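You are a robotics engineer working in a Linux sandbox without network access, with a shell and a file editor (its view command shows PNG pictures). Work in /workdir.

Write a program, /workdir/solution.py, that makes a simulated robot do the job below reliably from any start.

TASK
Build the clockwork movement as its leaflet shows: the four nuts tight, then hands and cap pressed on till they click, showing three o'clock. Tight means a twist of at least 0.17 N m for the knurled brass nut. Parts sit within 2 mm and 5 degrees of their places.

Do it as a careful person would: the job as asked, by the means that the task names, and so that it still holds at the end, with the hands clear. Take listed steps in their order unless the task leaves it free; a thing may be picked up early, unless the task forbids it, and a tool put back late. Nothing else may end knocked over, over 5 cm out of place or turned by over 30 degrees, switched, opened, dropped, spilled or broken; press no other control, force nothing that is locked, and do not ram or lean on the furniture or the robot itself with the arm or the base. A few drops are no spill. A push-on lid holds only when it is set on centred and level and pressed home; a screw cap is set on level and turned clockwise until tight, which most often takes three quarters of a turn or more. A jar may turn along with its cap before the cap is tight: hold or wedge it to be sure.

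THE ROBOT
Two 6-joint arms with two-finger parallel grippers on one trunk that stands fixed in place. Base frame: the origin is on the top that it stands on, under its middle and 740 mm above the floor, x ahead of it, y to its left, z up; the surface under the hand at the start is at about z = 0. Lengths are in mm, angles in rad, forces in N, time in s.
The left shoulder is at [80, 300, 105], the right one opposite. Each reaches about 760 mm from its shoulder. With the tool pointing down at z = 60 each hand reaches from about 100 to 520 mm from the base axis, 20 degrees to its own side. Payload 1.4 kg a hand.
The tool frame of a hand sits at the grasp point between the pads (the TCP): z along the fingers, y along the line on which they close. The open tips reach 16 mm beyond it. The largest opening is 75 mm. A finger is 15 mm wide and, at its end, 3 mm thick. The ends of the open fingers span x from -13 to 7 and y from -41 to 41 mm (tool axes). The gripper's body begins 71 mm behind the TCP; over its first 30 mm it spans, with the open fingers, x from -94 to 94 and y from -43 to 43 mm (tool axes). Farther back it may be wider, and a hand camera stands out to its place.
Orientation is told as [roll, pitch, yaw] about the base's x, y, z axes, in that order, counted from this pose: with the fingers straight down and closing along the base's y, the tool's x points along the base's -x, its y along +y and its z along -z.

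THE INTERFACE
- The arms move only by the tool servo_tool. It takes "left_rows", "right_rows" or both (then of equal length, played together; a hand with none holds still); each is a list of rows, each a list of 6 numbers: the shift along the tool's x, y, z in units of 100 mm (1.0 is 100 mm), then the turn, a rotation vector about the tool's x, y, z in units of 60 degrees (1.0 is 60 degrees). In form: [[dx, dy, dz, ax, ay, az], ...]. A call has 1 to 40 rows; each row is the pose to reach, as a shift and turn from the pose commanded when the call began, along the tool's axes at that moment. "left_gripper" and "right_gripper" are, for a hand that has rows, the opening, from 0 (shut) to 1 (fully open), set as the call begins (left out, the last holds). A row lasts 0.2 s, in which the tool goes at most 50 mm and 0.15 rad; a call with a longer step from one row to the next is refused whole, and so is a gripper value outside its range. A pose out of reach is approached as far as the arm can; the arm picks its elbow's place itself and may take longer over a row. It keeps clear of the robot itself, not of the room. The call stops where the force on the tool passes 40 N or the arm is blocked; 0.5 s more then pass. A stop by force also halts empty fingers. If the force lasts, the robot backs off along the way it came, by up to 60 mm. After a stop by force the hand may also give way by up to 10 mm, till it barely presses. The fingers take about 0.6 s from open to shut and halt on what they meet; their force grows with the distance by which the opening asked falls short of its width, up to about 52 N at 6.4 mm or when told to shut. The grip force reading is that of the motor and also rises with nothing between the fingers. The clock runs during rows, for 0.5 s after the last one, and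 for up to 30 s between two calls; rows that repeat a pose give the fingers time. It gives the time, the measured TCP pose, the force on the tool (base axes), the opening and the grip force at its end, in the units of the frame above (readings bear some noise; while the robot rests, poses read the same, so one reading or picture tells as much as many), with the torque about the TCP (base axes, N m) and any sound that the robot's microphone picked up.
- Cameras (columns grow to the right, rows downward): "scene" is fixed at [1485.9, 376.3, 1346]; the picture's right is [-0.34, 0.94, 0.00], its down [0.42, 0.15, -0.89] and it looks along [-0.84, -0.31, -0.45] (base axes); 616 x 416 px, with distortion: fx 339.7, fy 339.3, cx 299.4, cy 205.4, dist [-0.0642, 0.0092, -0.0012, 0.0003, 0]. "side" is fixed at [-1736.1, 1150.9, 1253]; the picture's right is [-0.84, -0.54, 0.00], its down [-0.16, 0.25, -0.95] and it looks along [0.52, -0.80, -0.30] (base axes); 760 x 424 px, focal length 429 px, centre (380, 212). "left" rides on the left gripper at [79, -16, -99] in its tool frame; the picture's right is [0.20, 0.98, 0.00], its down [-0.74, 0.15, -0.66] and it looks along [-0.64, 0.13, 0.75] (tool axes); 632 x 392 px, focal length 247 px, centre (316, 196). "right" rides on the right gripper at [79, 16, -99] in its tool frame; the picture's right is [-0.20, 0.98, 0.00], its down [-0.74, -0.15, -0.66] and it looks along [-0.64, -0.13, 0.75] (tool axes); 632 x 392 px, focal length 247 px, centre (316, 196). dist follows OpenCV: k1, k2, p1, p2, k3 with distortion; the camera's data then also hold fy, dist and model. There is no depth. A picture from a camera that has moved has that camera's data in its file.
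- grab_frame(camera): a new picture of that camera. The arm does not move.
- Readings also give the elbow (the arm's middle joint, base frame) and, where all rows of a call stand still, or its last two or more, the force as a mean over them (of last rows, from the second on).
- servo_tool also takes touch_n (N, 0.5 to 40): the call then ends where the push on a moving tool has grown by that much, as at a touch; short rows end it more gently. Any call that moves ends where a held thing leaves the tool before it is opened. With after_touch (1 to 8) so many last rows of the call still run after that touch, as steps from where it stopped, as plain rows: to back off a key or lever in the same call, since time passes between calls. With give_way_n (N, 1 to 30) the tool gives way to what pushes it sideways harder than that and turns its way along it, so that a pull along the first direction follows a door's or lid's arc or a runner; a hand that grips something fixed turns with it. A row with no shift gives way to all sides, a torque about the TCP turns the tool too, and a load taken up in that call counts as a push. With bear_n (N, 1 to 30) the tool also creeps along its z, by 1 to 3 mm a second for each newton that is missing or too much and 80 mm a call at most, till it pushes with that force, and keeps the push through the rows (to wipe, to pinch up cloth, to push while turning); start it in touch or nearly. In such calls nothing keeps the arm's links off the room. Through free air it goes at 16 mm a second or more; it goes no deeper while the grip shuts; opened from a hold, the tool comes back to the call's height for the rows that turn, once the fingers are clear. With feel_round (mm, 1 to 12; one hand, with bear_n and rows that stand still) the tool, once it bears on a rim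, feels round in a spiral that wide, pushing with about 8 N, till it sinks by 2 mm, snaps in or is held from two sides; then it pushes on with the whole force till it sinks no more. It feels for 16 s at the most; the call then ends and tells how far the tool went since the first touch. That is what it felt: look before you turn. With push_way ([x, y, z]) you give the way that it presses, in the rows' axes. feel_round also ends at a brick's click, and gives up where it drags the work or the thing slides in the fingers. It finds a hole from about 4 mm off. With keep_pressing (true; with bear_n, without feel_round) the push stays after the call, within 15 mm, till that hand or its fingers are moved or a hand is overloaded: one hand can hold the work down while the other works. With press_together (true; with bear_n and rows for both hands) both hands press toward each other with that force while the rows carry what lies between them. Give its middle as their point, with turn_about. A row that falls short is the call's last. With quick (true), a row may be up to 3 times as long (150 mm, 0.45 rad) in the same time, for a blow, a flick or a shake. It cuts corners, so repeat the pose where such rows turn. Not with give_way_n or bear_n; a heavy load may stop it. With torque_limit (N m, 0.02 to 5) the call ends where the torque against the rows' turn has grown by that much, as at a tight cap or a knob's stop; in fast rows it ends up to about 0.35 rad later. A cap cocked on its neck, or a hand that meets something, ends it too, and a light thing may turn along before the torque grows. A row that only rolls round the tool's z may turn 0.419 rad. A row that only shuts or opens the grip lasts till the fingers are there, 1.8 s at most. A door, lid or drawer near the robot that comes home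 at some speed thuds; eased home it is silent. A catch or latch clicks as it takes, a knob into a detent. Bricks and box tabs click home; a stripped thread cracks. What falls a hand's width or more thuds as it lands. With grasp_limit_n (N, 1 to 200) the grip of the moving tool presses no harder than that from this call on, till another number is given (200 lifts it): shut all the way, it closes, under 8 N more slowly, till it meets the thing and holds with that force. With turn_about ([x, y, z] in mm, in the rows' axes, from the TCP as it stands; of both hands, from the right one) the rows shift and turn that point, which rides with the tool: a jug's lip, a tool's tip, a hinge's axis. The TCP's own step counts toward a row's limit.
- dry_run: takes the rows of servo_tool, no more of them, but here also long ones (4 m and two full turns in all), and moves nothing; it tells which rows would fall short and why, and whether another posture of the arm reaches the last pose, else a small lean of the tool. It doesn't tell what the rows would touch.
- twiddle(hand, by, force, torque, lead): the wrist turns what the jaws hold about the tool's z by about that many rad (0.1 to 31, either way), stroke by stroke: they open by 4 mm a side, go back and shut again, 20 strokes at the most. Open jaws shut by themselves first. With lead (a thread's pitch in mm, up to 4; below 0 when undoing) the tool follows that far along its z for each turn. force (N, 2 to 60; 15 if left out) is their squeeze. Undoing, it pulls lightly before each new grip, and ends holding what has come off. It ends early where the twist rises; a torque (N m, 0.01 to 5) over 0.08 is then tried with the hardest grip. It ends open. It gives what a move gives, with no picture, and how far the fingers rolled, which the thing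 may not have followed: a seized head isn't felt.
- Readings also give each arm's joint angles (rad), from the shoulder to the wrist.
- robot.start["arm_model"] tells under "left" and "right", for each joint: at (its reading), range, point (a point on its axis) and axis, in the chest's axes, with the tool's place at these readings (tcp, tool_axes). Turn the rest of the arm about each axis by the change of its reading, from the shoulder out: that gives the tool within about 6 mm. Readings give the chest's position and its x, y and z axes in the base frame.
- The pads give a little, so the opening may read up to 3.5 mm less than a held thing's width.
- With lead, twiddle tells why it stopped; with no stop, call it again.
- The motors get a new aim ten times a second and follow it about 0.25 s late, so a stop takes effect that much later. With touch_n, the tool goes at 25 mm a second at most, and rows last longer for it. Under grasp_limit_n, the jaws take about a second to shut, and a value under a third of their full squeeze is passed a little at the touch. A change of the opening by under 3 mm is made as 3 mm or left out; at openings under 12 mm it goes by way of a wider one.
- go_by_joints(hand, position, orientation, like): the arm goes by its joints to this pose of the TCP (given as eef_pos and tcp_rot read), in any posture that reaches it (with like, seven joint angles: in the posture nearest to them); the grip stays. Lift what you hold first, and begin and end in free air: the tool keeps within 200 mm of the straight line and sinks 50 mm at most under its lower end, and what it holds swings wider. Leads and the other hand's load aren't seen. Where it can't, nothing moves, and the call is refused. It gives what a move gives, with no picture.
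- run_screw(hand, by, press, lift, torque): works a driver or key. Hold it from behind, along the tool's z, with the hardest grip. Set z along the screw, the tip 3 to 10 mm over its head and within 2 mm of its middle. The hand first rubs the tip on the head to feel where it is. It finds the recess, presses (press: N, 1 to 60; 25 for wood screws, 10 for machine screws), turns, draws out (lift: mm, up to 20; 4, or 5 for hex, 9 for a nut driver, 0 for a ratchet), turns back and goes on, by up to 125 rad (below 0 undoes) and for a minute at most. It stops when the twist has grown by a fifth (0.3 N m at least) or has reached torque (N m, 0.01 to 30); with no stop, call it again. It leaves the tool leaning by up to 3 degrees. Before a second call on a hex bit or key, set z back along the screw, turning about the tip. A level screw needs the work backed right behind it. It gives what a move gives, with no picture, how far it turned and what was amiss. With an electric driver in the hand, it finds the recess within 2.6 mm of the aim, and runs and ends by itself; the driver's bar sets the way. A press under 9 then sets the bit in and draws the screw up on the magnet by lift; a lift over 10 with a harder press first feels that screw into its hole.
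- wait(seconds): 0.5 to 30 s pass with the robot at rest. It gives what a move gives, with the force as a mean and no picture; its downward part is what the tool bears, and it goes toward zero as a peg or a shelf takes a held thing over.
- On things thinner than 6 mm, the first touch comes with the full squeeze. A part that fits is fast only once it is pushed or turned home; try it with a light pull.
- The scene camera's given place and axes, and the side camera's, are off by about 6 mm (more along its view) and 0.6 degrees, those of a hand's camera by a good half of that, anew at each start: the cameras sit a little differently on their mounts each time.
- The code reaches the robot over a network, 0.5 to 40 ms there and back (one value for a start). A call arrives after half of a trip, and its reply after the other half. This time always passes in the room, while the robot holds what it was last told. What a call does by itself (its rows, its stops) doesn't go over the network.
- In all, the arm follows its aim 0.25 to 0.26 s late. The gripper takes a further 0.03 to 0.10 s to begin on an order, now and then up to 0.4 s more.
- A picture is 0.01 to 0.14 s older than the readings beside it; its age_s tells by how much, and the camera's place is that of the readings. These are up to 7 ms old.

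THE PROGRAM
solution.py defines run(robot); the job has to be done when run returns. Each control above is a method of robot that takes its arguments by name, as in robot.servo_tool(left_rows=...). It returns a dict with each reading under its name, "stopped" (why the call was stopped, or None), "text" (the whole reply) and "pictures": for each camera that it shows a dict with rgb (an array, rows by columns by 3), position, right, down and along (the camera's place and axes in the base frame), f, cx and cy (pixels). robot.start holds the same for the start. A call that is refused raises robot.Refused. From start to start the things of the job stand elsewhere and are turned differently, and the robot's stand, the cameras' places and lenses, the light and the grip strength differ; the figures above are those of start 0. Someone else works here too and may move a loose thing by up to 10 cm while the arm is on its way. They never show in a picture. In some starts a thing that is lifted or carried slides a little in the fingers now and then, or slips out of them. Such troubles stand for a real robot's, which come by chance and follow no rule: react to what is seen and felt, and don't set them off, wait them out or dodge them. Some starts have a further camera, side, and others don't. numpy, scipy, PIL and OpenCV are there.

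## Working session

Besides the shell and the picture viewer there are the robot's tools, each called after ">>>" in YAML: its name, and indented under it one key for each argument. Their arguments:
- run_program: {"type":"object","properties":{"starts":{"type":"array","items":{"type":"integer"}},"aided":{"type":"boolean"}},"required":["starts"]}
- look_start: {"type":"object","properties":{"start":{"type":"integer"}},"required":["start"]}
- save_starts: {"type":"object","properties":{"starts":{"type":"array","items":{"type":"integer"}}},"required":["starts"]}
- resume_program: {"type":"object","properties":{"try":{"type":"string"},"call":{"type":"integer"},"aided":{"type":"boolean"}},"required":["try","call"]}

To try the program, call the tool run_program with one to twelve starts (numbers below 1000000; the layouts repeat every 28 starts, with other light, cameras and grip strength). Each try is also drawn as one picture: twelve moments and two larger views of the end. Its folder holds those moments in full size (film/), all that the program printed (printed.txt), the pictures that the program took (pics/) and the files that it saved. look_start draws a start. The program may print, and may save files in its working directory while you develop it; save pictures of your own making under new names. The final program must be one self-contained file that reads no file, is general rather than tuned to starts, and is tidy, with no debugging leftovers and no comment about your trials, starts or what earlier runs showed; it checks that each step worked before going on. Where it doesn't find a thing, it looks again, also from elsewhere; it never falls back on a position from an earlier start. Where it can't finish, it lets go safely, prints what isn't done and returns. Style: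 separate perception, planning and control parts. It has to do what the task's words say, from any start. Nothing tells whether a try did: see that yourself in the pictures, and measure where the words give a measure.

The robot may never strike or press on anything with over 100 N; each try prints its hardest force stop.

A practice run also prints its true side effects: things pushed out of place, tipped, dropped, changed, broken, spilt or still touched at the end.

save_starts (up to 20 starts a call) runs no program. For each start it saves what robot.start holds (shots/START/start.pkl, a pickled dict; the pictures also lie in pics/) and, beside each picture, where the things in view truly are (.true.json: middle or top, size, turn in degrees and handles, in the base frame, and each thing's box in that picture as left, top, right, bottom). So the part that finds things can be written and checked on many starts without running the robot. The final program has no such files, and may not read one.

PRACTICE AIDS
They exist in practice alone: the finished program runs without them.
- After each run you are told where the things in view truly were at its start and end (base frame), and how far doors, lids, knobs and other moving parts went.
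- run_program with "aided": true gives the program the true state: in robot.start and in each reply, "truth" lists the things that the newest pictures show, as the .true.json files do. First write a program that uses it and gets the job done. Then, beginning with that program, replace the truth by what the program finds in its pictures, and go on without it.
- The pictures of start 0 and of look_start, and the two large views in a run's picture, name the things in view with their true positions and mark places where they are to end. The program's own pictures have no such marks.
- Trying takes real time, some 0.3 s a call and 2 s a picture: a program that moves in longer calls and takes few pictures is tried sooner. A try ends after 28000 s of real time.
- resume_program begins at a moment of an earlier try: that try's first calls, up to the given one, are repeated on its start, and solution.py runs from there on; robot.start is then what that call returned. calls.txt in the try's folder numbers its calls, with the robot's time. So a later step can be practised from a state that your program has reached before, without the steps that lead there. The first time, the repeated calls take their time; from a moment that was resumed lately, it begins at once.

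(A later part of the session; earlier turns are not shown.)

```bash
cd /workdir/dev; cat src/50_hand* src/42_fallen*; cat hook.py x1.py
```

```text
# =============================================================================
# Control: one arm with its gripper and camera
# =============================================================================

class Mishap(Exception):
    """Something went wrong that another attempt may mend."""


class Impasse(Exception):
    """The job cannot go on."""


class Hand:
    """Moves a tool to true poses. Its aim is kept as joints, in the readings' terms."""

    # Friction leaves the joints behind their aims by an amount that depends on the way
    # they came, so a precise pose is always entered from above with this run-up.
    RUN_UP = np.array([12, 0, 0, 0, 20, 20]) * 1e-3
    RUN_UP_HEIGHT = 7.0
    STIFFNESS = np.array([80.0, 80.0, 80.0, 40.0, 10.0, 10.0])   # of the joints, N m / rad

    def __init__(self, robot, side, belief):
        self.robot, self.side = robot, side
        self.linkage = Linkage(robot.start, side)
        self.tool = Tool(belief, self.linkage)
        self.read(robot.start)
        self.lead = np.zeros(6)
        self.aim = self.tool.joints.copy()
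        self.held, self.shot, self.sounds = None, None, []
        data = robot.start["pictures"][side]
        camera = pose(data["position"], Rotation.from_matrix(
            np.c_[data["right"], data["down"], data["along"]]).as_matrix())
        mount = inverse(self.linkage.tool_at(self.tool.joints)) @ camera
        self.camera = Body(belief, None, mount, spread(3.2, 0.004), self.tool)

    def reading(self, name):
        return np.array(self.reply[f"{self.side}_{name}"])

    def read(self, reply):
        """Takes the joints from both their own readings and the tool's."""
        self.reply = reply
        rotation = Rotation.from_euler("xyz", self.reading("tcp_rot")).as_matrix() @ TOOL_DOWN
        joints = self.reading("joint angles")[Linkage.TURNING]
        tool, motion = self.linkage.motion(joints)
        excess = twist_between(tool, pose(self.reading("eef_pos"), rotation))
        gain = motion.T @ np.linalg.inv(motion @ motion.T + spread(0.15, 1e-3) / 0.5e-3 ** 2)
        self.tool.follow(joints + gain @ excess)
        self.opening = float(self.reading("width"))

    def heard(self, *words):
        """Whether such a sound has come since the sounds were last cleared."""
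        return any(word in sound for word in words for sound in self.sounds)

    @property
    def clicked(self):
        return self.heard("snap", "click")

    def call(self, control, **arguments):
        try:
            return getattr(self.robot, control)(**arguments)
        except self.robot.Refused as refusal:
            raise Mishap(f"the robot refused: {refusal}") from refusal

    def shoot(self):
        self.shot = Shot(self, self.call("grab_frame", camera=self.side)["pictures"][self.side])
        return self.shot

    @property
    def posture(self):
        """The true joints that the arm is aimed at."""
        return self.aim - self.lead + self.tool.deviation(self.tool.loads)

    @property
    def goal(self):
        return self.linkage.tool_at(self.posture)

    def aim_for(self, posture):
        return self.tool.as_read(posture) + self.lead

    def solve(self, targets, seed=None):
        """True joints for tool poses, and how far they and the aims keep inside their ranges."""
        return self.linkage.solve(targets, seed, self.aim - self.posture)

    def rows_for(self, aims):
        """The robot's rows; their rotation vectors grow on past half a turn."""
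        tools, rows, last = self.linkage.tool_at([self.aim, *aims]), [], np.zeros(3)
        for step in inverse(tools[0]) @ tools[1:]:
            vector = rotvec(step[:3, :3])
            last = min(vector, vector - 2 * np.pi * unit(vector),
                       key=lambda way: np.linalg.norm(way - last))
            rows.append(np.r_[step[:3, 3] / 100, last * 3 / np.pi].tolist())
        return {f"{self.side}_rows": rows}

    def is_clear(self, postures):
        """Asks the robot whether the arm can go through these postures."""
        corners = [self.posture, *postures]
        pace = max(0.1, np.abs(np.diff(corners, axis=0)).max(1).sum() / (40 - len(corners)))
        aims = [self.aim_for(posture) for posture in between(corners, pace)]
        reply = self.call("dry_run", **self.rows_for(aims))
        if "fall short" in reply["text"]: log("    dry", reply["text"][28:60], reply["text"].split("(", 1)[-1][:70])  #D
        return not any("fall short" in key for key in reply)

    def play(self, aims, opening=None, **options):
        """Sends rows of aims. Tells whether they ran to their end or met a limit asked for."""
        if opening is not None:
            options[f"{self.side}_gripper"] = float(np.clip(opening / FULL_OPENING, 0, 1))
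        rows = [self.aim]
        for aim in np.clip(aims, self.linkage.low + 0.004, self.linkage.high - 0.004):
            step = twist_between(*self.linkage.tool_at([rows[-1], aim]))
            count = 1 + int(max(np.linalg.norm(step[:3]) / 45, np.linalg.norm(step[3:]) / 0.145))
            rows += [*np.linspace(rows[-1], aim, count + 1)[1:]]
        for first in range(1, len(rows), 40):
            path = np.array([self.aim, *rows[first:first + 40]])
            self.read(self.call("servo_tool", **self.rows_for(path[1:]), **options))
            if self.reply.get("heard"):
                self.sounds.append(str(self.reply["heard"]))
            stop = self.reply["stopped"]
            self.aim = self.aim_after_stop(path, stop) if stop else path[-1]
            stop = stop or next((key for key in self.reply if "of reach" in key), "")
            if "of reach" in stop and np.abs(self.aim - self.lead - self.tool.joints).max() > 0.08:
                self.aim = self.tool.joints + self.lead
            note_call(self)  #D
            if "asked" in stop:
                return False
            if stop:
                raise Mishap(stop)
        return True

    def aim_after_stop(self, path, stop):
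        """After a touch the aim lies on its path, abreast of the tool; else at the tool."""
        if "row's line" not in stop:
            return self.tool.joints.copy()
        aims = np.concatenate([np.linspace(a, b, 30) for a, b in zip(path, path[1:])])
        offsets = self.linkage.tool_at(aims)[:, :3, 3] - self.reading("eef_pos")
        return aims[np.linalg.norm(offsets, axis=1).argmin()]

    def follow(self, postures, speed=30.0, **options):
        """Goes through true postures, easing in and out; speed is in mm a row."""
        corners = np.array([self.posture, *postures])
        fine = np.concatenate([np.linspace(a, b, 12, endpoint=False)
                               for a, b in zip(corners, corners[1:])] + [corners[-1:]])
        tools = self.linkage.tool_at(fine)
        shifts = np.linalg.norm(np.diff(tools[:, :3, 3], axis=0), axis=1)
        turns = np.linalg.norm(np.diff(tools[:, :3, :3], axis=0), axis=(1, 2)) / np.sqrt(2)
        way = np.r_[0, np.cumsum(np.maximum(shifts / speed, turns / min(0.11, speed / 150)))]
        count = int(np.ceil(1.2 * way[-1])) + 1
        share = np.arange(1, count + 1) / count
        marks = (share - 0.2 * np.sin(2 * np.pi * share) / (2 * np.pi)) * way[-1]
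        steps = np.transpose([np.interp(marks, way, joint) for joint in fine.T])
        return self.play([self.aim_for(step) for step in [*steps, steps[-1]]], **options)

    def line_to(self, target, speed=12.0, **options):
        """Moves the tool straight to a true pose."""
        start = self.goal
        twist = twist_between(start, target)
        count = 1 + int(max(np.linalg.norm(twist[:3]) / 15, np.linalg.norm(twist[3:]) / 0.1))
        poses = [nudged(start, twist * k / count) for k in range(1, count + 1)]
        return self.follow(self.linkage.solve(poses, self.posture)[0], speed, **options)

    def rise(self, height, speed=12.0, **options):
        return self.line_to(shifted(self.goal, Z * height), speed, **options)

    def back_off(self, height, **options):
        """Rises by as much as the arm can, leaning if it has to."""
        way = [raised(self, self.posture, level) for level in (20, height)]
        if self.is_clear(way):
            self.follow(way, 12, **options)

    def sweep(self, tools, pause=0, **options):
        """Goes through true poses, one a row, after a pause for the fingers."""
        aims = [self.aim_for(posture) for posture in self.linkage.solve(tools)[0]]
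        return self.play([self.aim] * pause + aims, **options)

    def take_up_sag(self, share):
        self.lead += share * (self.aim - self.tool.joints - self.lead)

    def settle(self, target, probe=(0, 0, TIP), tolerance=0.6):
        """Brings a point of the tool precisely to its place in a target pose."""
        (posture, above), margins = self.linkage.solve(
            [target, shifted(target, Z * self.RUN_UP_HEIGHT)], self.posture)
        if margins[0] < -0.01 or margins[1] < -0.1:
            raise Mishap("the arm cannot get there")
        run_up, lead = above - posture + self.RUN_UP, self.lead.copy()
        misses = []  #D
        for gain in (0.9, 0.6, 0.5, 0.5, 0.5, 0.0):
            aim = self.aim_for(posture)
            way = np.linspace(self.aim, aim + run_up, 2 + int(np.abs(aim - self.aim).max() / 0.04))
            self.play([*way[1:], *(aim + run_up * share for share in (1, 0.66, 0.33, 0, 0))])
            miss = carry(self.tool.frame, probe) - carry(target, probe)
            misses.append(miss.round(1))  #D
            if np.linalg.norm(miss[:2]) < tolerance and abs(miss[2]) < 2 * tolerance:
                break
            self.take_up_sag(gain)
        log("    settle", self.robot.n, *misses)  #D
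        if np.linalg.norm(miss) > 7:
            self.lead = lead
            raise Mishap("something holds the tool back")

    def press(self, probe, most, way):
        """Pushes down with a point of the tool, harder and harder, till something snaps in.

        The aim is set as far beyond the pose as each joint gives under such a push, so
        that the push is straight. It also ends at the most force (below 0: a pull) or
        after so much way.
        """
        tool, motion = self.linkage.motion(self.tool.true_joints())
        down = -(transport(tool[:3, 3], carry(tool, probe)) @ motion)[2]
        give = np.sign(most) * down / 1000 / self.STIFFNESS
        rest, count = self.tool.joints + self.lead, len(self.sounds)
        for force in np.arange(4, abs(most) + 1, 4):
            self.play([rest + give * (force - less) for less in (2.5, 1, 0, 0)])
            log("    push", self.robot.n, force, tw(twist_between(tool, self.tool.frame)), self.reading("contact_force"), self.opening)  #D
            if len(self.sounds) > count or abs(tool[2, 3] - self.tool.frame[2, 3]) > way:
                break
        for share in (0.3, 0.0):
            eased = self.tool.joints + self.lead + give * force * share
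            self.play(np.linspace(self.aim, eased, 4)[1:])

    def grip(self, opening, rows=3, **options):
        return self.play([self.aim] * rows, opening, **options)
# =============================================================================
# Perception: finding a fallen part, however it lies, in several pictures at once
# =============================================================================

class View:
    """A picture, its camera's pose and a mask of what no known part accounts for."""

    def __init__(self, shot, known):
        self.picture, self.camera = shot.picture, shot.hand.camera.frame
        self.strange = np.float32(self.picture.blind == 0)
        for part in known:
            seen = carry(inverse(self.camera) @ part.frame, part.kind.balls[:, :3])
            ahead = seen[:, 2] > 25
            pixels = np.rint(self.picture.project(seen[ahead])).astype(int).tolist()
            radii = (part.kind.balls[ahead, 3] + 2) * self.picture.focal / seen[ahead, 2] + 1.5
            for pixel, radius in zip(pixels, radii):
                cv2.circle(self.strange, pixel, int(radius), 0, -1)

    def traces(self, kind, points):
        """How dense strange edges of a part's colour lie round these points; nan if unseen."""
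        picture, seen = self.picture, carry(inverse(self.camera), points)
        steepness = (picture.slope_x ** 2 + picture.slope_y ** 2).sum(-1)
        colour = cv2.dilate(colour_map(picture, kind.colour), np.ones((3, 3)))
        size = (0.4 * kind.radius + 2) * picture.focal / np.median(seen[..., 2])
        density = cv2.GaussianBlur(steepness / (steepness + 16) * colour * self.strange, (0, 0), size)
        pixels = picture.project(seen).clip(-9, 9999)
        return np.where(picture.sees(pixels), picture.read(density, pixels), np.nan)

    def merits(self, shape, frames, blur):
        """How well strange edges bear out a shape at each of many poses."""
        edges, rods = shape.edges[::1 + len(shape.edges) // 70], shape.rods[::2]
        frames = np.float32(inverse(self.camera) @ frames)
        turns, origins = np.swapaxes(frames[:, :3, :3], 1, 2), frames[:, None, :3, 3]
        points, tangents, *faces = [np.float32(edges[:, k:k + 3]) @ turns for k in (0, 3, 6, 9)]
        points, middles = points + origins, np.float32(rods[:, :3]) @ turns + origins
        axes = np.broadcast_to(turns[:, 2:], middles.shape)
        sides = unit(np.cross(middles, axes)) * np.float32(rods[:, 3:4])
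        facing = np.min([(points * face).sum(-1) for face in faces], axis=0) < 0
        facing = np.c_[facing, np.ones((len(frames), 2 * len(rods)), bool)]
        points = np.concatenate([points, middles + sides, middles - sides], axis=1)
        pixels = self.picture.project(points)
        along = self.picture.project(points + np.concatenate([tangents, axes, axes], axis=1)) - pixels
        evidence = self.picture.evidence(pixels, along[..., ::-1] * [1, -1], blur)
        evidence *= facing * self.picture.read(self.strange, pixels)
        return evidence.sum(1) / (facing.sum(1) + 15)


def fall_sites(views, kind, near, plate):
    """The places round a point, on the table or on the work, that show most traces of a part."""
    reach = np.arange(-160, 161, 4)
    grid = np.stack(np.meshgrid(near[0] + reach, near[1] + reach, np.arange(4, 100, 6)), -1)
    traces = np.array([view.traces(kind, grid) for view in views])
    seen = np.isfinite(traces).sum(0)
    score = np.nansum(np.sqrt(np.abs(traces)), 0) / (seen + 0.5)
    x, y, z = np.moveaxis(carry(inverse(plate), grid), -1, 0)
    score *= (seen > 1) & (x < 135) & ((z < 42) | (np.abs(x) < 115) & (np.abs(y) < 90))
    for _ in range(4):
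        site = grid.reshape(-1, 3)[score.argmax()]
        score[np.linalg.norm(grid - site, axis=-1) < kind.radius + 15] = 0
        yield site


def tumbled_pose(views, kind, site):
    """The pose near a site that the views bear out best, by random starts that climb."""
    rng, middle = np.random.default_rng(0), kind.skin.mean(0)
    places = site + rng.standard_normal((1, 30000, 3)) * (2 + 0.2 * kind.radius) * (1, 1, 1.3)
    turns = Rotation.from_quat(rng.standard_normal((30000, 4))).as_matrix()[None]
    for blur, kept, scatter in ((4, 600, 3.5), (4, 300, 3), (4, 150, 2.5), (2, 100, 2),
                                (2, 60, 1.5), (2, 40, 1), (1, 30, 0.7), (1, 20, 0.5), (1, 1, 0)):
        frames = np.zeros(turns.shape[:2] + (4, 4)) + np.eye(4)
        frames[..., :3, :3], frames[..., :3, 3] = turns, places - turns @ middle
        lowest = (frames[..., 2, :3] @ kind.skin.T).min(-1) + frames[..., 2, 3]
        merits = np.concatenate([sum(view.merits(kind.shape, some, blur) for view in views)
                                 for some in np.array_split(frames.reshape(-1, 4, 4), 10)])
        merits = merits.reshape(lowest.shape) + 0.03 * np.minimum(lowest + 3, 0)
        chains = np.argsort(-merits.max(0))[:kept]
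        best = merits.argmax(0)[chains], chains
        twists = rng.standard_normal((max(20, 4000 // kept), kept, 6)) * scatter
        twists[0] = 0
        spins = Rotation.from_rotvec(twists[..., 3:].reshape(-1, 3) / (0.4 * kind.bulk))
        places = places[best] + twists[..., :3]
        turns = spins.as_matrix().reshape(-1, kept, 3, 3) @ turns[best]
    return merits.max() / len(views), frames[best][0]


def search_tumbled(views, scene, part):
    """Looks for a lost part in any attitude, near where it was last."""
    kind, trials = part.kind, []
    for site in fall_sites(views, kind, part.frame[:3, 3], scene.plate.frame):
        merit, frame = tumbled_pose(views, kind, site)
        others = [(other.kind.shape, other.frame) for other in scene.known]
        fits = [fit_shape(view.picture, view.camera, kind.shape, frame, spread(1.5, 0.04), others)
                for view in views]
        support = sum(fit.support * fit.count for fit in fits) / sum(fit.count + 10 for fit in fits)
        trials.append((support + merit, frame))
        log("    site", site, "%.2f %.2f" % (merit, support), carry(frame, Z * kind.height / 2).round(), "tilt %.0f" % np.degrees(tilt_of(frame)), [round(fit.support, 2) for fit in fits])  #D
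    score, frame = max(trials, key=lambda trial: trial[0])
    if score > 0.58:
        part.reset(None, frame, spread(2.5, 0.05))
        part.sightings = 1

# ---------------------------------------------------------------- development harness
import pickle, time, sys, glob, traceback
np.set_printoptions(precision=2, suppress=True, linewidth=220)
class Spy:
    def __init__(s, robot, n=0):
        s._r = robot; s.start = robot.start; s.Refused = robot.Refused; s.n = n; s.log = []
    def __getattr__(s, name):
        f = getattr(s._r, name)
        def call(**kw):
            r = f(**kw); s.n += 1
            s.log.append((s.n, name, kw, {k: v for k, v in r.items() if k != 'pictures'}))
            return r
        return call
class _P(pickle.Pickler):
    def persistent_id(s, o):
        if isinstance(o, Spy): return ('robot', '')
        if isinstance(o, Kind): return ('kind', o.name)
        if isinstance(o, (Shot,)): return ('none', '')
        if isinstance(o, dict) and 'pictures' in o: return ('reply', {k: v for k, v in o.items() if k != 'pictures'})
        if isinstance(o, type) and globals().get(o.__name__) is o and o.__module__ == Kind.__module__: return ('class', o.__name__)
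def _new(c): return object.__new__(c)
def _red(s, o):
    if type(o).__module__ == Kind.__module__ and hasattr(o, '__dict__') and not isinstance(o, type): return (object.__new__, (type(o),), o.__dict__)
    return NotImplemented
_P.reducer_override = _red
def save_state(job, name):
    with open('ck_%s.pkl' % name, 'wb') as f: _P(f).dump((job.robot.n, job))
    log('CKPT', name, 'call', job.robot.n)
def load_state(path, robot):
    spy = Spy(robot) if robot else None
    class U(pickle.Unpickler):
        def persistent_load(s, p):
            return {'robot': lambda: spy, 'kind': lambda: [k for k in KIT if k.name == p[1]][0], 'none': lambda: None, 'reply': lambda: p[1], 'class': lambda: globals()[p[1]]}[p[0]]()
    n, job = U(open(path, 'rb')).load()
    if spy: spy.n = n
    return job
_LOG = []
def log(*a):
    _LOG.append(' '.join(str(x) for x in a))
    with open('log.txt', 'a') as f: f.write(_LOG[-1] + '\n')
def short(p): return "".join(w[:3] for w in p.kind.name.split())
def tw(t): return '[%5.1f %5.1f %5.1f |%5.1f %5.1f %5.1f]' % (*t[:3], *np.degrees(t[3:]))
def overlay_shot(scene, shot, name):
    im = cv2.resize(shot.picture.rgb, None, fx=2, fy=2, interpolation=cv2.INTER_CUBIC); cam = shot.hand.camera.frame
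    for k, p in enumerate(scene.known):
        o = trace(shot.picture, cam, p.kind.shape, p.frame, [(q.kind.shape, q.frame) for q in scene.known if q is not p and np.linalg.norm(q.frame[:3, 3] - p.frame[:3, 3]) < q.kind.bulk + p.kind.bulk + 50])
        for x, y in np.rint(o.pixels * 2 + 0.5).astype(int): im[y, x] = im[y, x - 1] = im[y - 1, x] = [(0, 255, 255), (255, 0, 255), (0, 255, 0), (255, 0, 0)][scene.parts.index(p) % 4]
    cv2.imwrite(name + '.jpg', im[::-1, ::-1, ::-1], [cv2.IMWRITE_JPEG_QUALITY, 92])
def finish(job):
    pickle.dump(job.robot.log, open('calls.pkl', 'wb'))
KEYS = ['stopped', 'text', 'time_s', 'chest position', 'chest axes', 'head pan, tilt', 'taken', 'pictures', 'arm_model', 'truth']
def extras(reply): return [(k, v) for k, v in reply.items() if k not in KEYS and k[:4] not in ('left', 'righ', 'stop')]
_LAG = []
def note_call(hand):
    _LAG.append((hand.side, hand.aim.copy(), hand.tool.joints.copy(), hand.reading('contact_force'), hand.reading('moment'), hand.reply['stopped']))
    e = extras(hand.reply)
    if e or (hand.reply['stopped'] and 'torque grew' not in hand.reply['stopped']): log('      ! call', hand.robot.n, hand.reply['stopped'], e)
_PRE = [None]; _TRUE = {}
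def note_before(job, shot):
    import io
    f = io.BytesIO(); _P(f).dump((job.robot.n, job)); _PRE[0] = f.getvalue()
def note_look(job, shot, msg, keep):
    n = job.robot.n
    held = shot.hand.held
    if held is not None:
        g = [s.grip for s in job.steps if s.grip and s.grip.part is held][-1]
        msg = ['held ' + tw(twist_between(inverse(g.tool), held.local))] + msg
    log('    look', n, shot.hand.side, '|'.join(msg))
    overlay_shot(job.scene, shot, 'o%03d' % n)
    if keep:
        open('pre%03d.pkl' % n, 'wb').write(_PRE[0]); cv2.imwrite('raw%03d_%s.png' % (n, shot.hand.side), shot.picture.rgb[..., ::-1])
    T = job.robot.log[-1][3].get('truth')
    if T:
        T = T['things'] if isinstance(T, dict) else T
        ch = []
        for t in T:
            v = (*t['centre'], t['yaw'], t['tilt']); old = _TRUE.setdefault(t['name'], [])
            if 'brass nut' in t['name']: v = (*v[:3], 0, v[4])
            if 'wick' in t['name']: continue
            if old and not any(np.abs(np.subtract(v, o)).max() < 2.5 for o in (old if 'brass nut' in t['name'] else old[-1:])): ch.append('%s %s' % (t['name'].split()[-2][:5] + t['name'].split()[-1][:2], [int(x) for x in v])); old.append(v)
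            if not old or ('brass nut' in t['name'] and n < 30): old.append(v)
        if ch: log('      true:', *ch)
def report(job, tag, g):
    h = g.hand
    log('   ', tag, job.robot.n, 't %.0f' % h.reply['time_s'], tw(g.offset()), 'F', h.reading('contact_force'), 'w', h.opening)
def finish(job):
    pickle.dump(job.robot.log, open('calls.pkl', 'wb'))
def steps_from(job, first, last=99):
    try:
        for k, step in enumerate(job.steps):
            if first <= k <= last:
                job.carry_out(step); save_state(job, 's%d' % k)
        job.park(); log('FINISHED', [s.fast for s in job.steps[6:]])
    except Exception: log(traceback.format_exc())
    finally: finish(job)

def save_views(job, views, part):
    save_state(job, 'v%d' % job.robot.n)
    pickle.dump(([(v.picture.rgb, v.picture.blind, v.camera) for v in views], job.scene.parts.index(part)), open('views%d.pkl' % job.robot.n, 'wb'))
def run(robot):
    job = Job(Spy(robot))
    try: job.build()
    except Exception: log(traceback.format_exc())
    finally: finish(job)
```

```bash
cd /workdir/dev; cat sec.sh; ls /workdir/runs | tail -8; ./sec.sh 034_start237 "^escape" 70 200
```

```text
#!/bin/bash
# sec.sh run from-regex n-lines
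awk -v r="$2" '$0~r{p=1} p' /workdir/runs/$1*/log.txt | grep -v CKPT | sed -e 's/|[!]*\(nut\|dia\|anc\|fropla\|[a-z]*whe\) [0-9.]*\/[0-9]*\/[0-9]*//g' -e 's/  */ /g' -e 's/\[ /[/g' | cut -c1-${4:-150} | head -$3
032_start227
033_start227
034_start234
034_start235
034_start236
034_start237
034_start238
034_start239
escape wheel left room 9.0 tilt 0.16 score 14.5 hd 330 [424. 348. 10.]
 travel 212 spare 2.0 [0.4 -0.8 3.2 | -0.5 -1.0 -0.2]
 look 213 left anc 0.69/193/7
 settle 215 [-0.1 0.9 1.4]
 at grip [0.2 1.5 1.6 | 0.2 0.2 0.0]
 width 11.3 [0.4 0.7 -0.8 | 0.1 0.3 -0.0]
 look 220 left held [-1.0 0.1 -0.7 | -1.3 -0.2 -6.4]
 true: escapwh [404, 363, 62, -91, 0]
DROPPED at 10 of 16 [370. 90. 134.]
MISHAP 223 escape wheel dropped on purpose
 look 229 left bacpla 0.58/288/4
 true: escapwh [385, 290, 26, 91, 68] steelan [417, 275, 37, -81, 0]
 look 232 left bacpla 0.68/369/2|minhan 0.78/83/10
 true: pegbo [314, 305, 15, -81, 0]
 look 235 left bacpla 0.64/376/2
 look 238 left bacpla 0.58/286/2
 look 241 left bacpla 0.67/386/3|minhan 0.77/90/7
 look 244 left bacpla 0.61/376/2
 site [269.81 101.3 40. ] 0.08 0.27 [271. 99. 55.] tilt 165 [0.0, 0.61, 0.19]
 site [269.81 61.3 40. ] 0.07 0.12 [279. 34. 33.] tilt 75 [0.0, 0.08, 0.26]
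 site [269.81 77.3 4. ] 0.08 0.20 [271. 78. 16.] tilt 104 [0.0, 0.0, 0.49]
 site [397.81 249.3 40. ] 0.19 0.46 [401. 271. 32.] tilt 61 [0.0, 0.51, 0.61]
escape wheel left ASIDE room -15.4 tilt 1.04 score -17.3 hd 285 world 2 seat 0 [378. 274. 19.]
 travel 246 spare 2.0 [-1.0 -0.1 3.9 | -0.1 -0.2 0.5]
 look 247 left anc 0.59/178/13|NEAR escwhe True 0.56
 settle 254 [4.5 -1.9 6. ] [3.7 -2. 5.5] [-3. -0.3 0.3] [-2.5 0.4 0.3] [-2.6 0.7 0.2] [-1.1 1. 0.6]
 at grip [-3.6 1.0 22.9 | -0.2 -0.4 -0.0]
MISHAP 255 escape wheel something is in the fingers' way
escape wheel left ASIDE room -5.7 tilt 1.28 score -9.2 hd 255 world 31 seat 70 [378. 278. 15.]
 travel 260 spare 0.1 [5.3 3.1 -14.6 | 0.8 -0.0 0.3]
 look 261 left bacpla 0.61/176/4
 settle 265 [1.1 -0.2 -3.2] [1.9 1.3 2. ] [0.3 0.6 0.8]
 at grip [0.2 1.8 1.8 | -0.0 -0.4 0.1]
 width 11.3 [0.8 1.4 0.5 | -0.0 -0.6 0.2]
 look 270 left held [-0.3 -0.9 2.8 | -2.6 -7.4 -1.0]|bacpla 0.61/187/10
 true: escapwh [389, 293, 44, 92, 67] steelan [421, 277, 53, -86, 4] pegbo [319, 306, 24, -81, 4]
MISHAP 270 escape wheel the arm cannot get there
MISHAP 271 escape wheel the arm cannot get there
MISHAP 272 escape wheel the arm cannot get there
MISHAP 273 escape wheel the arm cannot get there
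MISHAP 274 escape wheel the arm cannot get there
MISHAP 275 escape wheel the arm cannot get there
MISHAP 276 escape wheel the arm cannot get there
MISHAP 277 escape wheel the arm cannot get there
MISHAP 278 escape wheel the arm cannot get there
MISHAP 279 escape wheel the arm cannot get there
MISHAP 280 escape wheel the arm cannot get there
MISHAP 281 escape wheel the arm cannot get there
MISHAP 282 escape wheel the arm cannot get there
MISHAP 283 escape wheel the arm cannot get there
MISHAP 284 escape wheel the arm cannot get there
MISHAP 285 escape wheel the arm cannot get there
MISHAP 286 escape wheel the arm cannot get there
MISHAP 287 escape wheel the arm cannot get there
MISHAP 288 escape wheel the arm cannot get there
MISHAP 289 escape wheel the arm cannot get there
MISHAP 290 escape wheel the arm cannot get there
MISHAP 291 escape wheel the arm cannot get there
MISHAP 292 escape wheel the arm cannot get there
MISHAP 293 escape wheel the arm cannot get there
MISHAP 294 escape wheel the arm cannot get there
MISHAP 295 escape wheel the arm cannot get there
Impasse the escape wheel is still not fitted
 ! call 297 stopped in row 11 (left hand): the force on the tool changed by as much as was asked; the commanded pose now lies on the row's line, as far along as the tool got []
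anchor left room 9.0 tilt 0.24 score 15.0 hd 330 [445. 261. 9.]
 travel 303 spare 1.1 [-2.6 2.2 -3.3 | 1.2 0.9 0.5]
 look 304 left !!anc 0.36/120/53|NEAR anc True 0.72
 true: escapwh [388, 293, 26, 91, 68] steelan [420, 278, 37, -86, 0] pegbo [317, 306, 15, -81, 0]
 settle 307 [2.1 -2.5 0.3] [0.4 0.4 -0.7]
 at grip [1.2 0.2 2.8 | -0.1 -0.3 -0.0]
```

```bash
cd /workdir/dev; cat src/35_world* src/40_scene*
```

```text
# =============================================================================
# Perception: one estimate of the arms' errors and the parts' poses (a Kalman filter)
# =============================================================================

def transport(origin, point):
    """Turns a twist about one point into the same twist about another."""
    matrix = np.eye(6)
    matrix[:3, 3:] = -skew(point - origin)
    return matrix


def axes_of(frame):
    return np.kron(np.eye(2), frame[:3, :3])


class Belief:
    """The joint covariance of all that is estimated; each owner has a slice of it."""

    def __init__(self):
        self.covariance = np.zeros((0, 0))
        self.owners = []

    def enrol(self, owner, covariance):
        size = len(self.covariance)
        owner.slot = slice(size, size + len(covariance))
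        self.covariance = np.pad(self.covariance, (0, len(covariance)))
        self.covariance[owner.slot, owner.slot] = covariance
        self.owners.append(owner)

    def blank(self):
        return np.zeros((6, len(self.covariance)))

    def doubt(self, slopes):
        return slopes @ self.covariance @ slopes.T

    def redefine(self, slot, slopes, noise):
        """The errors in a slot become this mix of the present errors, plus noise."""
        rows, own = slopes @ self.covariance, self.doubt(slopes) + noise
        self.covariance[slot], self.covariance[:, slot] = rows, rows.T
        self.covariance[slot, slot] = own

    def loosen(self, owner, noise):
        self.covariance[owner.slot, owner.slot] += noise

    def learn(self, slopes, information, pull):
        """Takes in a measured twist, given as its information and information * twist."""
        reach = self.covariance @ slopes.T
        gain = reach @ np.linalg.inv(np.eye(6) + information @ slopes @ reach)
        change = gain @ pull
        self.covariance -= gain @ information @ reach.T
        self.covariance = (self.covariance + self.covariance.T) / 2
        for owner in self.owners:
            owner.correct(change[owner.slot])
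        return change


class Tool:
    """Where a tool truly is. Each joint has an offset, sags under load and wanders."""

    OFFSET = np.full(6, 0.03)
    SAG = np.radians([0, 0.04, 0.06, 0.4, 0.75, 0.3])
    SAG_DOUBT = np.radians([0.001, 0.04, 0.04, 0.25, 0.4, 0.5])
    WANDER = np.array([1.6, 1.2, 1.4, 2.0, 2.0, 2.5]) * 1e-3
    parent = None

    def __init__(self, belief, linkage):
        self.belief, self.linkage = belief, linkage
        self.errors = np.r_[np.zeros(6), self.SAG, np.zeros(6)]
        self.joints = linkage.at.copy()
        self.loads = linkage.loads(self.joints)
        belief.enrol(self, np.diag(np.r_[self.OFFSET, self.SAG_DOUBT, self.WANDER] ** 2))

    def correct(self, change):
        self.errors += change

    def deviation(self, loads):
        return self.errors[:6] + self.errors[6:12] * loads + self.errors[12:]

    def follow(self, joints):
        """Takes a new reading; the wander is forgotten with the way that was gone."""
        kept = np.exp(-0.02 - np.linalg.norm(joints - self.joints) / 0.6)
        self.joints, self.loads = joints, self.linkage.loads(joints)
        slot, slopes = slice(self.slot.stop - 6, self.slot.stop), self.belief.blank()
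        slopes[:, slot] = kept * np.eye(6)
        self.errors[12:] *= kept
        self.belief.redefine(slot, slopes, np.diag((1 - kept ** 2) * self.WANDER ** 2))

    def true_joints(self):
        return self.joints + self.deviation(self.loads)

    def as_read(self, true_joints):
        return true_joints - self.deviation(self.linkage.loads(true_joints))

    @property
    def frame(self):
        return self.linkage.tool_at(self.true_joints())

    def slopes(self):
        motion, slopes = self.linkage.motion(self.true_joints())[1], self.belief.blank()
        slopes[:, self.slot] = np.c_[motion, motion * self.loads, motion]
        return slopes


class Body:
    """A part or a camera: on the table (no parent), on a tool or on another part."""

    def __init__(self, belief, kind, local, covariance, parent=None):
        self.belief, self.kind, self.local, self.parent = belief, kind, local, parent
        self.sightings, self.losses = 0, 0
        belief.enrol(self, covariance)

    def correct(self, change):
        self.local = nudged(self.local, change)

    @property
    def frame(self):
        return self.parent.frame @ self.local if self.parent else self.local

    @property
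    def toppled(self):
        return tilt_of(self.frame) > 0.3

    def slopes(self):
        if self.parent is None:
            slopes = self.belief.blank()
            slopes[:, self.slot] = np.eye(6)
            return slopes
        base = self.parent.frame
        slopes = transport(base[:3, 3], (base @ self.local)[:3, 3]) @ self.parent.slopes()
        slopes[:, self.slot] += axes_of(base)
        return slopes

    def hand_over(self, parent, noise):
        """From now on it moves with another parent; the noise is in the room's axes."""
        frame, slopes, axes = self.frame, self.slopes(), np.eye(6)
        if parent:
            slopes, axes = relative_slopes(self, parent), axes_of(parent.frame).T
        self.parent, self.local = parent, inverse(parent.frame) @ frame if parent else frame
        self.belief.redefine(self.slot, axes @ slopes, axes @ noise @ axes.T)

    def reset(self, parent, local, covariance):
        self.parent, self.local = parent, local
        self.belief.redefine(self.slot, self.belief.blank(), covariance)

    def state(self):
        return self.parent, self.local, self.belief.covariance.copy()

    def restore(self, state):
        self.parent, self.local, self.belief.covariance = state

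    def loosen(self, noise):
        axes = axes_of(self.parent.frame).T if self.parent else np.eye(6)
        self.belief.loosen(self, axes @ noise @ axes.T)


def relative_slopes(body, other):
    """How the errors move a body as seen from another."""
    return body.slopes() - transport(other.frame[:3, 3], body.frame[:3, 3]) @ other.slopes()
# =============================================================================
# Perception: finding and following the parts
# =============================================================================

WORK_AREA = np.array([[60.0, -420.0], [560.0, 470.0]])
GRID = 1.5


class Shot:
    """A picture from a hand that has not moved since."""

    def __init__(self, hand, data):
        self.hand, self.picture, self.opening = hand, Picture(data), hand.opening
        self.mask_gripper()

    def paint(self, mask, points):
        seen = carry(inverse(self.hand.camera.frame), points)
        pixels = self.picture.project(seen[seen[:, 2] > 8]).clip(-3000, 3000)
        if len(pixels) > 2:
            cv2.fillConvexPoly(mask, cv2.convexHull(np.rint(pixels).astype(np.int32)), 1)

    def mask_gripper(self):
        mask = np.zeros_like(self.picture.blind)
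        for hull in gripper_hulls(self.opening):
            self.paint(mask, carry(self.hand.tool.frame, hull))
        self.picture.blind = cv2.dilate(mask, np.ones((5, 5)))


def colour_map(picture, colour):
    """How much each pixel looks like brass, blued steel or white enamel, from 0 to 1."""
    rgb = picture.rgb.astype(np.float32) + 4
    red, green, blue = np.moveaxis(rgb / rgb.sum(-1, keepdims=True), -1, 0)
    if colour == "brass":
        return np.clip((green - blue - 0.11) / 0.14, 0, 1)
    if colour == "blue":
        return np.clip((blue - red + 0.08) / 0.3, 0, 1)
    return np.clip(rgb.min(-1) / 90 - 0.9, 0, 1)


def stencils(kind):
    """For each yaw, the part's face and a band round it, as masks on the grid."""
    half = int((kind.radius + 8) / GRID)
    x, y = np.meshgrid(*[np.arange(-half, half + 1) * GRID] * 2)
    gap = kind.shape.distance(np.stack([x, y, np.full_like(x, kind.face - 0.45)], -1))
    masks = np.float32(gap < 0), np.float32((gap > 2.5) & (gap < 8))
    period = 2 * np.pi / max(kind.symmetry, 1)
    count = int(np.ceil(period * min(kind.radius, 55) / 7)) if kind.symmetry and kind is not DIAL else 1
    for yaw in np.arange(count) * period / count:
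        spin = cv2.getRotationMatrix2D((half, half), -np.degrees(yaw), 1)
        yield yaw, [cv2.warpAffine(mask, spin, mask.shape) / mask.sum() for mask in masks]


def candidates(picture, camera, kind, rest, taken):
    """Likely poses of a part that lies flat at this height, by its colour and outline."""
    area = WORK_AREA
    low = np.maximum(area[0], camera[:2, 3] - 330) - kind.radius
    high = np.minimum(area[1], camera[:2, 3] + 330) + kind.radius
    if np.any(high - low < 2 * kind.radius + 10):
        return []
    x, y = np.meshgrid(np.arange(low[0], high[0], GRID), np.arange(low[1], high[1], GRID))
    points = np.stack([x, y, np.full_like(x, rest + kind.face)], -1)
    seen = carry(inverse(camera), points)
    pixels = picture.project(seen).clip(-9, 9999)
    valid = np.float32(picture.sees(pixels) & (picture.read(taken, pixels) == 0) & (seen[..., 2] > 40))
    colour = picture.read(colour_map(picture, kind.colour), pixels) * valid
    best, yaws = np.zeros(x.shape), np.zeros(x.shape)
    for yaw, masks in stencils(kind):
        (face, face_seen), (band, band_seen) = [
            [cv2.filter2D(image, -1, mask, borderType=cv2.BORDER_CONSTANT) for image in (colour, valid)]
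            for mask in masks]
        score = face / (face_seen + 0.02) - band / (band_seen + 0.02)
        score *= (face_seen > 0.7) & (band_seen > 0.55)
        yaws[score > best] = yaw
        best = np.maximum(best, score)
    best[np.any((points[..., :2] < area[0]) | (points[..., :2] > area[1]), axis=-1)] = 0
    found = []
    while len(found) < 5 and best.max() > 0.25:
        peak = np.unravel_index(best.argmax(), best.shape)
        found.append((best[peak], flat(x[peak], y[peak], rest, yaws[peak])))
        best[np.hypot(x - x[peak], y - y[peak]) < kind.radius + 6] = 0
    return found


class Scene:
    """The parts of the kit and what the hand cameras tell about them."""

    ON_TABLE = spread((40, 40, 0.3), (0.003, 0.003, 0.3))
    NUDGED = spread((6, 6, 1), (0.005, 0.005, 0.12))
    SLID = spread((1.2, 0.8, 3.5), (0.05, 0.15, 0.1))    # about the pads, in the tool's axes

    def __init__(self, belief):
        self.belief = belief
        self.parts = [Body(belief, kind, np.eye(4), np.zeros((6, 6))) for kind in KIT]
        self.plate = self.parts[0]

    def of_kind(self, kind):
        return [part for part in self.parts if part.kind is kind]

    @property
    def known(self):
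        return [part for part in self.parts
                if part.sightings and (part.parent is not self.plate or self.plate.sightings)]

    def forget(self, part):
        """A part is no longer where it was thought to be."""
        part.reset(None, part.frame, self.ON_TABLE)
        part.sightings, part.losses = 0, part.losses + 1

    def calibrate_mount(self, shot):
        """Learns how the camera sits on the gripper from its view of the open fingers."""
        tool, camera = shot.hand.tool, shot.hand.camera
        slopes, shot.picture.blind[:] = relative_slopes(tool, camera), 0
        fit = self.sight(shot, open_fingers_shape(shot.opening), 50, tool.frame,
                         self.belief.doubt(slopes) + spread(1, 0.002), [], 25)
        if fit.support > 0.5:
            self.belief.learn(slopes, fit.information, fit.pull)
        shot.mask_gripper()
        return fit.support > 0.5

    def sight(self, shot, shape, size, frame, search, others, reach):
        camera = shot.hand.camera.frame
        fit = fit_shape(shot.picture, camera, shape, frame, search, others, reach)
        if shape is DIAL.shape and fit.support > 0.4:
            offset, count = turn_of_numerals(shot.picture, camera, fit.frame)
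            about_axis = np.r_[0, 0, 0, fit.frame[:3, 2]]
            trust = count / 0.012 ** 2
            fit.information += trust * np.outer(about_axis, about_axis)
            fit.pull += trust * about_axis * (about_axis @ twist_between(frame, fit.frame) + offset)
        ray = frame[:3, 3] - camera[:3, 3]
        blur = 0.08 + 0.15 * np.linalg.norm(ray) / shot.picture.focal
        noise = spread(blur, blur / size)
        noise[:3, :3] += np.outer(ray, ray) * (blur / size) ** 2
        fit.blur(noise)
        return fit

    def sight_part(self, shot, part, search, reach, kind=None):
        eye, frame = shot.hand.camera.frame[:3, 3], part.frame
        ray, others = frame[:3, 3] - eye, []
        for other in self.known + [other for other in self.parts
                                   if other.parent is part and not part.sightings]:
            other_frame = other.frame
            offset = other_frame[:3, 3] - eye
            aside = np.linalg.norm(offset - np.clip(offset @ ray / (ray @ ray), 0, 1) * ray)
            if other is not part and aside < other.kind.bulk + part.kind.bulk:
                others.append((other.kind.shape, other_frame))
        kind = kind or part.kind
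        return self.sight(shot, kind.shape, kind.radius, frame, search, others, reach)

    def in_view(self, shot, part):
        """The share of a part that lies in the picture, near enough to be measured."""
        seen = carry(inverse(shot.hand.camera.frame) @ part.frame, part.kind.skin)
        near = (seen[:, 2] > 25) & (np.linalg.norm(seen, axis=1) < 300 + part.kind.radius)
        return np.mean(near & shot.picture.sees(shot.picture.project(seen)))

    def observe(self, shot, part, least=0.42, most_surprise=45):
        """Measures a part where it is expected. Tells whether it was there."""
        for _ in range(3):
            slopes = relative_slopes(part, shot.hand.camera)
            doubt = self.belief.doubt(slopes)
            fit = self.sight_part(shot, part, 1.5 * doubt + spread(0.7, 0.004), 14)
            part.last = fit, fit.surprise(doubt)  #D
            if fit.support < least or fit.count < 20 or fit.surprise(doubt) > most_surprise:
                return False
            if self.absorb(part, slopes, fit):
                break
        return True

    def observe_near(self, shot, part):
        """Measures a part that may have been nudged or has slid in the fingers."""
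        before = part.state()
        if isinstance(part.parent, Tool):
            self.allow_for_slide(part)
        else:
            part.loosen(self.NUDGED)
        if self.observe(shot, part, 0.5, 18 if isinstance(part.parent, Tool) else 25):
            return True
        part.restore(before)
        return False

    def allow_for_slide(self, part, share=1.0):
        lever = transport(Z * (TIP - 5), part.local[:3, 3])
        self.belief.loosen(part, share * lever @ self.SLID @ lever.T)

    def feel(self, part, base, height):
        """Takes in that a held part has met the base's pins, and so is this much higher."""
        self.allow_for_slide(part, 0.15)
        information = np.diag([0, 0, 1.0, 0, 0, 0])
        self.belief.learn(relative_slopes(part, base), information, information[2] * height)

    def absorb(self, part, slopes, fit):
        """Takes a fit in. After a long step the doubt stays, for a second look."""
        covariance = self.belief.covariance.copy()
        twist = slopes @ self.belief.learn(slopes, fit.information, fit.pull)
        part.sightings += 1
        if np.linalg.norm(twist[:3]) < 8 and np.linalg.norm(twist[3:5]) < 0.02:
            return True
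        self.belief.covariance = covariance
        return False

    def search(self, shot, part):
        """Looks all over a picture for a part that lies flat. Tells whether it is there."""
        kind, camera, picture = part.kind, shot.hand.camera, shot.picture
        before = part.state()
        taken = np.zeros(picture.blind.shape, np.uint8)
        for other in self.known:
            if part not in (other, other.parent) and other.kind.colour == kind.colour:
                shot.paint(taken, carry(other.frame, other.kind.skin))
        trials = []
        rests = {kind.rest, 0} if part.losses else {kind.rest}
        for score, frame in sum((candidates(picture, camera.frame, kind, rest, taken)
                                 for rest in rests), []):
            yaws = [0, np.pi] if kind is BACK_PLATE else [0]
            if kind is DIAL:
                yaws = {angle_of_twelve(picture, camera.frame, frame)} - {None}
            for yaw in yaws:
                part.reset(None, frame @ flat(0, 0, 0, yaw), self.ON_TABLE)
                ray = unit(frame[:3, 3] - camera.frame[:3, 3])
                hint = np.zeros((6, 6))
                hint[:3, :3], hint[5, 5] = (np.eye(3) - np.outer(ray, ray)) / 3 ** 2, 1 / 0.07 ** 2
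                doubt = self.belief.doubt(relative_slopes(part, camera)) + spread(0.7, 0.004)
                search = np.linalg.inv(np.linalg.inv(doubt) + hint)
                fit = self.sight_part(shot, part, search, 20)
                merit = fit.support + 0.3 * score
                likely = (fit.support + score > 1.02 if kind is CAP
                          else merit > 0.66 and fit.support > 0.45)
                if likely and fit.count >= 40 and not (
                        kind in LOOKALIKES and fit.support
                        < self.sight_part(shot, part, search, 20, LOOKALIKES[kind]).support):
                    trials.append((merit, part.local, fit))
        self.trials = trials  #D
        if not trials:
            part.restore(before)
            return False
        _, frame, fit = max(trials, key=lambda trial: trial[0])
        part.reset(None, frame, self.ON_TABLE)
        if not self.absorb(part, relative_slopes(part, camera), fit):
            self.observe(shot, part)
        return True
```

```bash
cd /workdir/dev; ./sec.sh 034_start239 "^anchor" 60 170; echo; ./sec.sh 034_start234 "^anchor" 45 170
```

```text
anchor left room 9.0 tilt 0.24 score 15.0 hd 345 [461. 278. 9.]
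 travel 326 spare 2.0 [-0.3 1.1 1.7 | -0.0 -0.3 -0.5]
 look 327 left anc 0.71/208/2
 settle 329 [-0.6 0.2 1.5]
 at grip [-0.5 0.6 3.9 | -0.2 -0.6 0.4]
 width 11.6 [-0.4 0.5 -2.7 | -0.1 -0.3 0.4]
 look 334 left held [-0.3 -0.0 -2.1 | 0.0 0.5 -0.6]
 true: steelan [451, 268, 63, -88, 1]
DROPPED at 8 of 12 [416. 118. 112.]
MISHAP 337 anchor dropped on purpose
 look 343 left bacpla 0.58/213/2
 true: escapwh [380, 112, 50, -166, 0] steelan [466, 142, 16, -26, 90]
 look 346 left bacpla 0.69/313/4|minhan 0.88/50/2
 look 349 left bacpla 0.71/350/1
 look 352 left bacpla 0.67/349/2
 look 355 left bacpla 0.59/221/2
 look 358 left bacpla 0.71/312/1|minhan 0.91/51/1
 look 361 left bacpla 0.67/351/1
 look 364 left bacpla 0.67/344/2
 site [468.42 158.47 16. ] 0.31 0.59 [472. 151. 4.] tilt 90 [0.61, 0.6, 0.61, 0.7]
 site [448.42 206.47 94. ] 0.15 0.29 [478. 199. 95.] tilt 38 [0.33, 0.29, 0.31, 0.0]
 site [448.42 158.47 64. ] 0.25 0.50 [461. 163. 23.] tilt 61 [0.55, 0.56, 0.37, 0.68]
 site [432.42 110.47 94. ] 0.15 0.33 [453. 122. 85.] tilt 51 [0.43, 0.0, 0.19, 0.53]
anchor left ASIDE room -12.2 tilt -1.12 score -15.4 hd 195 world 27 seat 90 [461. 126. 4.]
 travel 366 spare 2.0 [-2.1 -1.3 2.4 | -0.2 -0.3 0.0]
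 look 367 left bacpla 0.69/290/3
 settle 369 [-0.8 0.3 -0.7]
 at grip [1.7 0.3 4.5 | 0.2 -0.4 0.1]
 width 11.2 [1.3 0.6 3.7 | 0.1 -0.4 -0.3]
 look 374 left held [-0.1 -1.3 4.7 | -1.6 0.1 2.5]|bacpla 0.72/277/4
 true: steelan [464, 141, 31, -28, 90]
 travel 376 spare 1.8 [1.3 1.0 -0.9 | 0.9 0.2 -0.2]
 look 377 left held [0.0 -1.1 4.5 | -2.0 0.1 2.5]|minhan 0.69/124/11|houhan 0.80/90/7
 true: steelan [166, -108, 47, 19, 89]
 settle 383 [0.1 1.3 -3.2] [0. 0.1 1.6] [-0.4 0.7 0.4] [-0.5 0.8 -0.7] [-0.1 -0.1 1.4] [-0.7 0.4 0.1]
 gate 384 t 660 [-0.3 -1.1 16.8 | -0.3 -0.1 -0.2] F [-0.4 0.1 0. ] w 11.0
 lowered 386 t 663 [-0.1 -1.5 3.0 | -0.5 -0.1 -0.1] F [0.3 0.4 2.7] w 11.0
 look 389 left dia 0.71/181/5|minhan 0.67/122/13|houhan 0.78/98/11
 true: steelan [165, -112, 16, 19, 90]
 released 389 t 666 [-0.7 -1.8 1.5 | -0.3 -0.1 -0.3] F [-0.3 0.5 -1.6] w 25.2
anchor left ASIDE room 3.0 tilt -0.88 score 2.0 hd 195 world 40 seat 0 [185. -132. 8.]
 travel 402 spare 2.0 [3.1 1.6 2.6 | 0.0 0.3 0.0]
 look 403 left dia 0.73/163/3|minhan 0.64/120/18|houhan 0.77/80/5
 settle 406 [0.4 -1.2 2.5] [0.2 -0. 0.5]
 at grip [0.5 -1.1 5.9 | 0.1 -0.4 0.2]
MISHAP 407 anchor something is in the fingers' way
anchor right ASIDE room 4.5 tilt 1.28 score 0.6 hd 345 world 18 seat 90 [185. -132. 7.]
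 travel 423 spare 2.0 [-1.5 0.2 1.1 | 0.5 0.1 -0.3]
 look 424 right bacpla 0.47/299/12|minhan 0.72/131/8
 settle 428 [1.1 0.5 0.7] [0.5 0.9 0.6] [-0.1 -1. -0. ]
 at grip [0.2 -0.4 5.1 | 0.0 -0.0 -0.2]
MISHAP 429 anchor something is in the fingers' way
anchor left ASIDE room 4.2 tilt -0.88 score -0.3 hd 210 world 40 seat 90 [185. -133. 7.]
 travel 445 spare 2.0 [-0.1 1.7 -1.7 | 0.6 0.0 0.4]
 look 446 left dia 0.71/155/4|minhan 0.61/121/15|houhan 0.71/92/6
 settle 449 [-0.8 -2.9 3.8] [-0.5 0.1 -0.1]
 at grip [-0.7 -0.4 5.9 | -0.1 0.1 0.1]
MISHAP 450 anchor something is in the fingers' way
anchor right ASIDE room 4.1 tilt 1.20 score -3.7 hd 330 world 22 seat 90 [185. -133. 7.]
 travel 475 spare 2.0 [0.2 0.5 1.9 | 0.2 0.6 -0.8]

anchor left room 9.0 tilt 0.16 score 15.5 hd 345 [408. 239. 9.]
 travel 293 spare 1.7 [0.3 -2.2 3.9 | -0.8 -0.5 -0.4]
 look 294 left bacpla 0.72/198/14
 settle 296 [-0.3 0.8 0.7]
 at grip [-0.5 1.4 1.2 | 0.2 -0.4 0.3]
 width 11.5 [-0.5 1.4 0.2 | 0.2 -0.3 0.3]
 look 301 left held [-0.2 -0.2 0.4 | -0.0 0.5 -1.9]
 true: steelan [404, 245, 63, -94, 1]
DROPPED at 7 of 12 [370. 101. 128.]
MISHAP 304 anchor dropped on purpose
 look 310 left dia 0.79/178/2
 true: steelan [421, 93, 16, -18, 90]
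 look 313 left bacpla 0.68/329/3|minhan 0.83/132/5
 look 316 left bacpla 0.75/472/2
 look 319 left bacpla 0.67/341/1
 look 322 left dia 0.78/178/1
 look 325 left bacpla 0.69/328/3|minhan 0.82/131/6
 look 328 left bacpla 0.74/478/2
 look 331 left bacpla 0.65/345/3
 site [417.47 97.46 16. ] 0.25 0.61 [407. 91. 4.] tilt 90 [0.63, 0.75, 0.66, 0.66]
 site [397.47 101.46 64. ] 0.19 0.55 [403. 93. 13.] tilt 86 [0.55, 0.56, 0.62, 0.62]
 site [393.47 145.46 94. ] 0.14 0.26 [404. 154. 103.] tilt 109 [0.2, 0.32, 0.34, 0.0]
 site [321.47 -58.54 22. ] 0.16 0.31 [317. -61. 27.] tilt 134 [0.41, 0.33, 0.24, 0.0]
anchor left room -38.8 tilt 1.04 score -41.0 hd 315 world 38 seat 0 [399. 66. 4.]
 travel 333 spare 1.3 [0.5 -0.3 1.6 | 0.3 -0.1 -0.0]
 look 334 left anc 0.55/131/3
 settle 341 [3.5 -0. 2.4] [2.1 0.8 0.8] [1.6 0.8 -0.4] [1.8 0.4 -1. ] [2. 0.8 -0. ] [1.4 0.4 -0.5]
 at grip [4.1 -1.5 17.5 | -0.6 -1.4 -0.1]
MISHAP 342 anchor something is in the fingers' way
Impasse the anchor is out of reach
```

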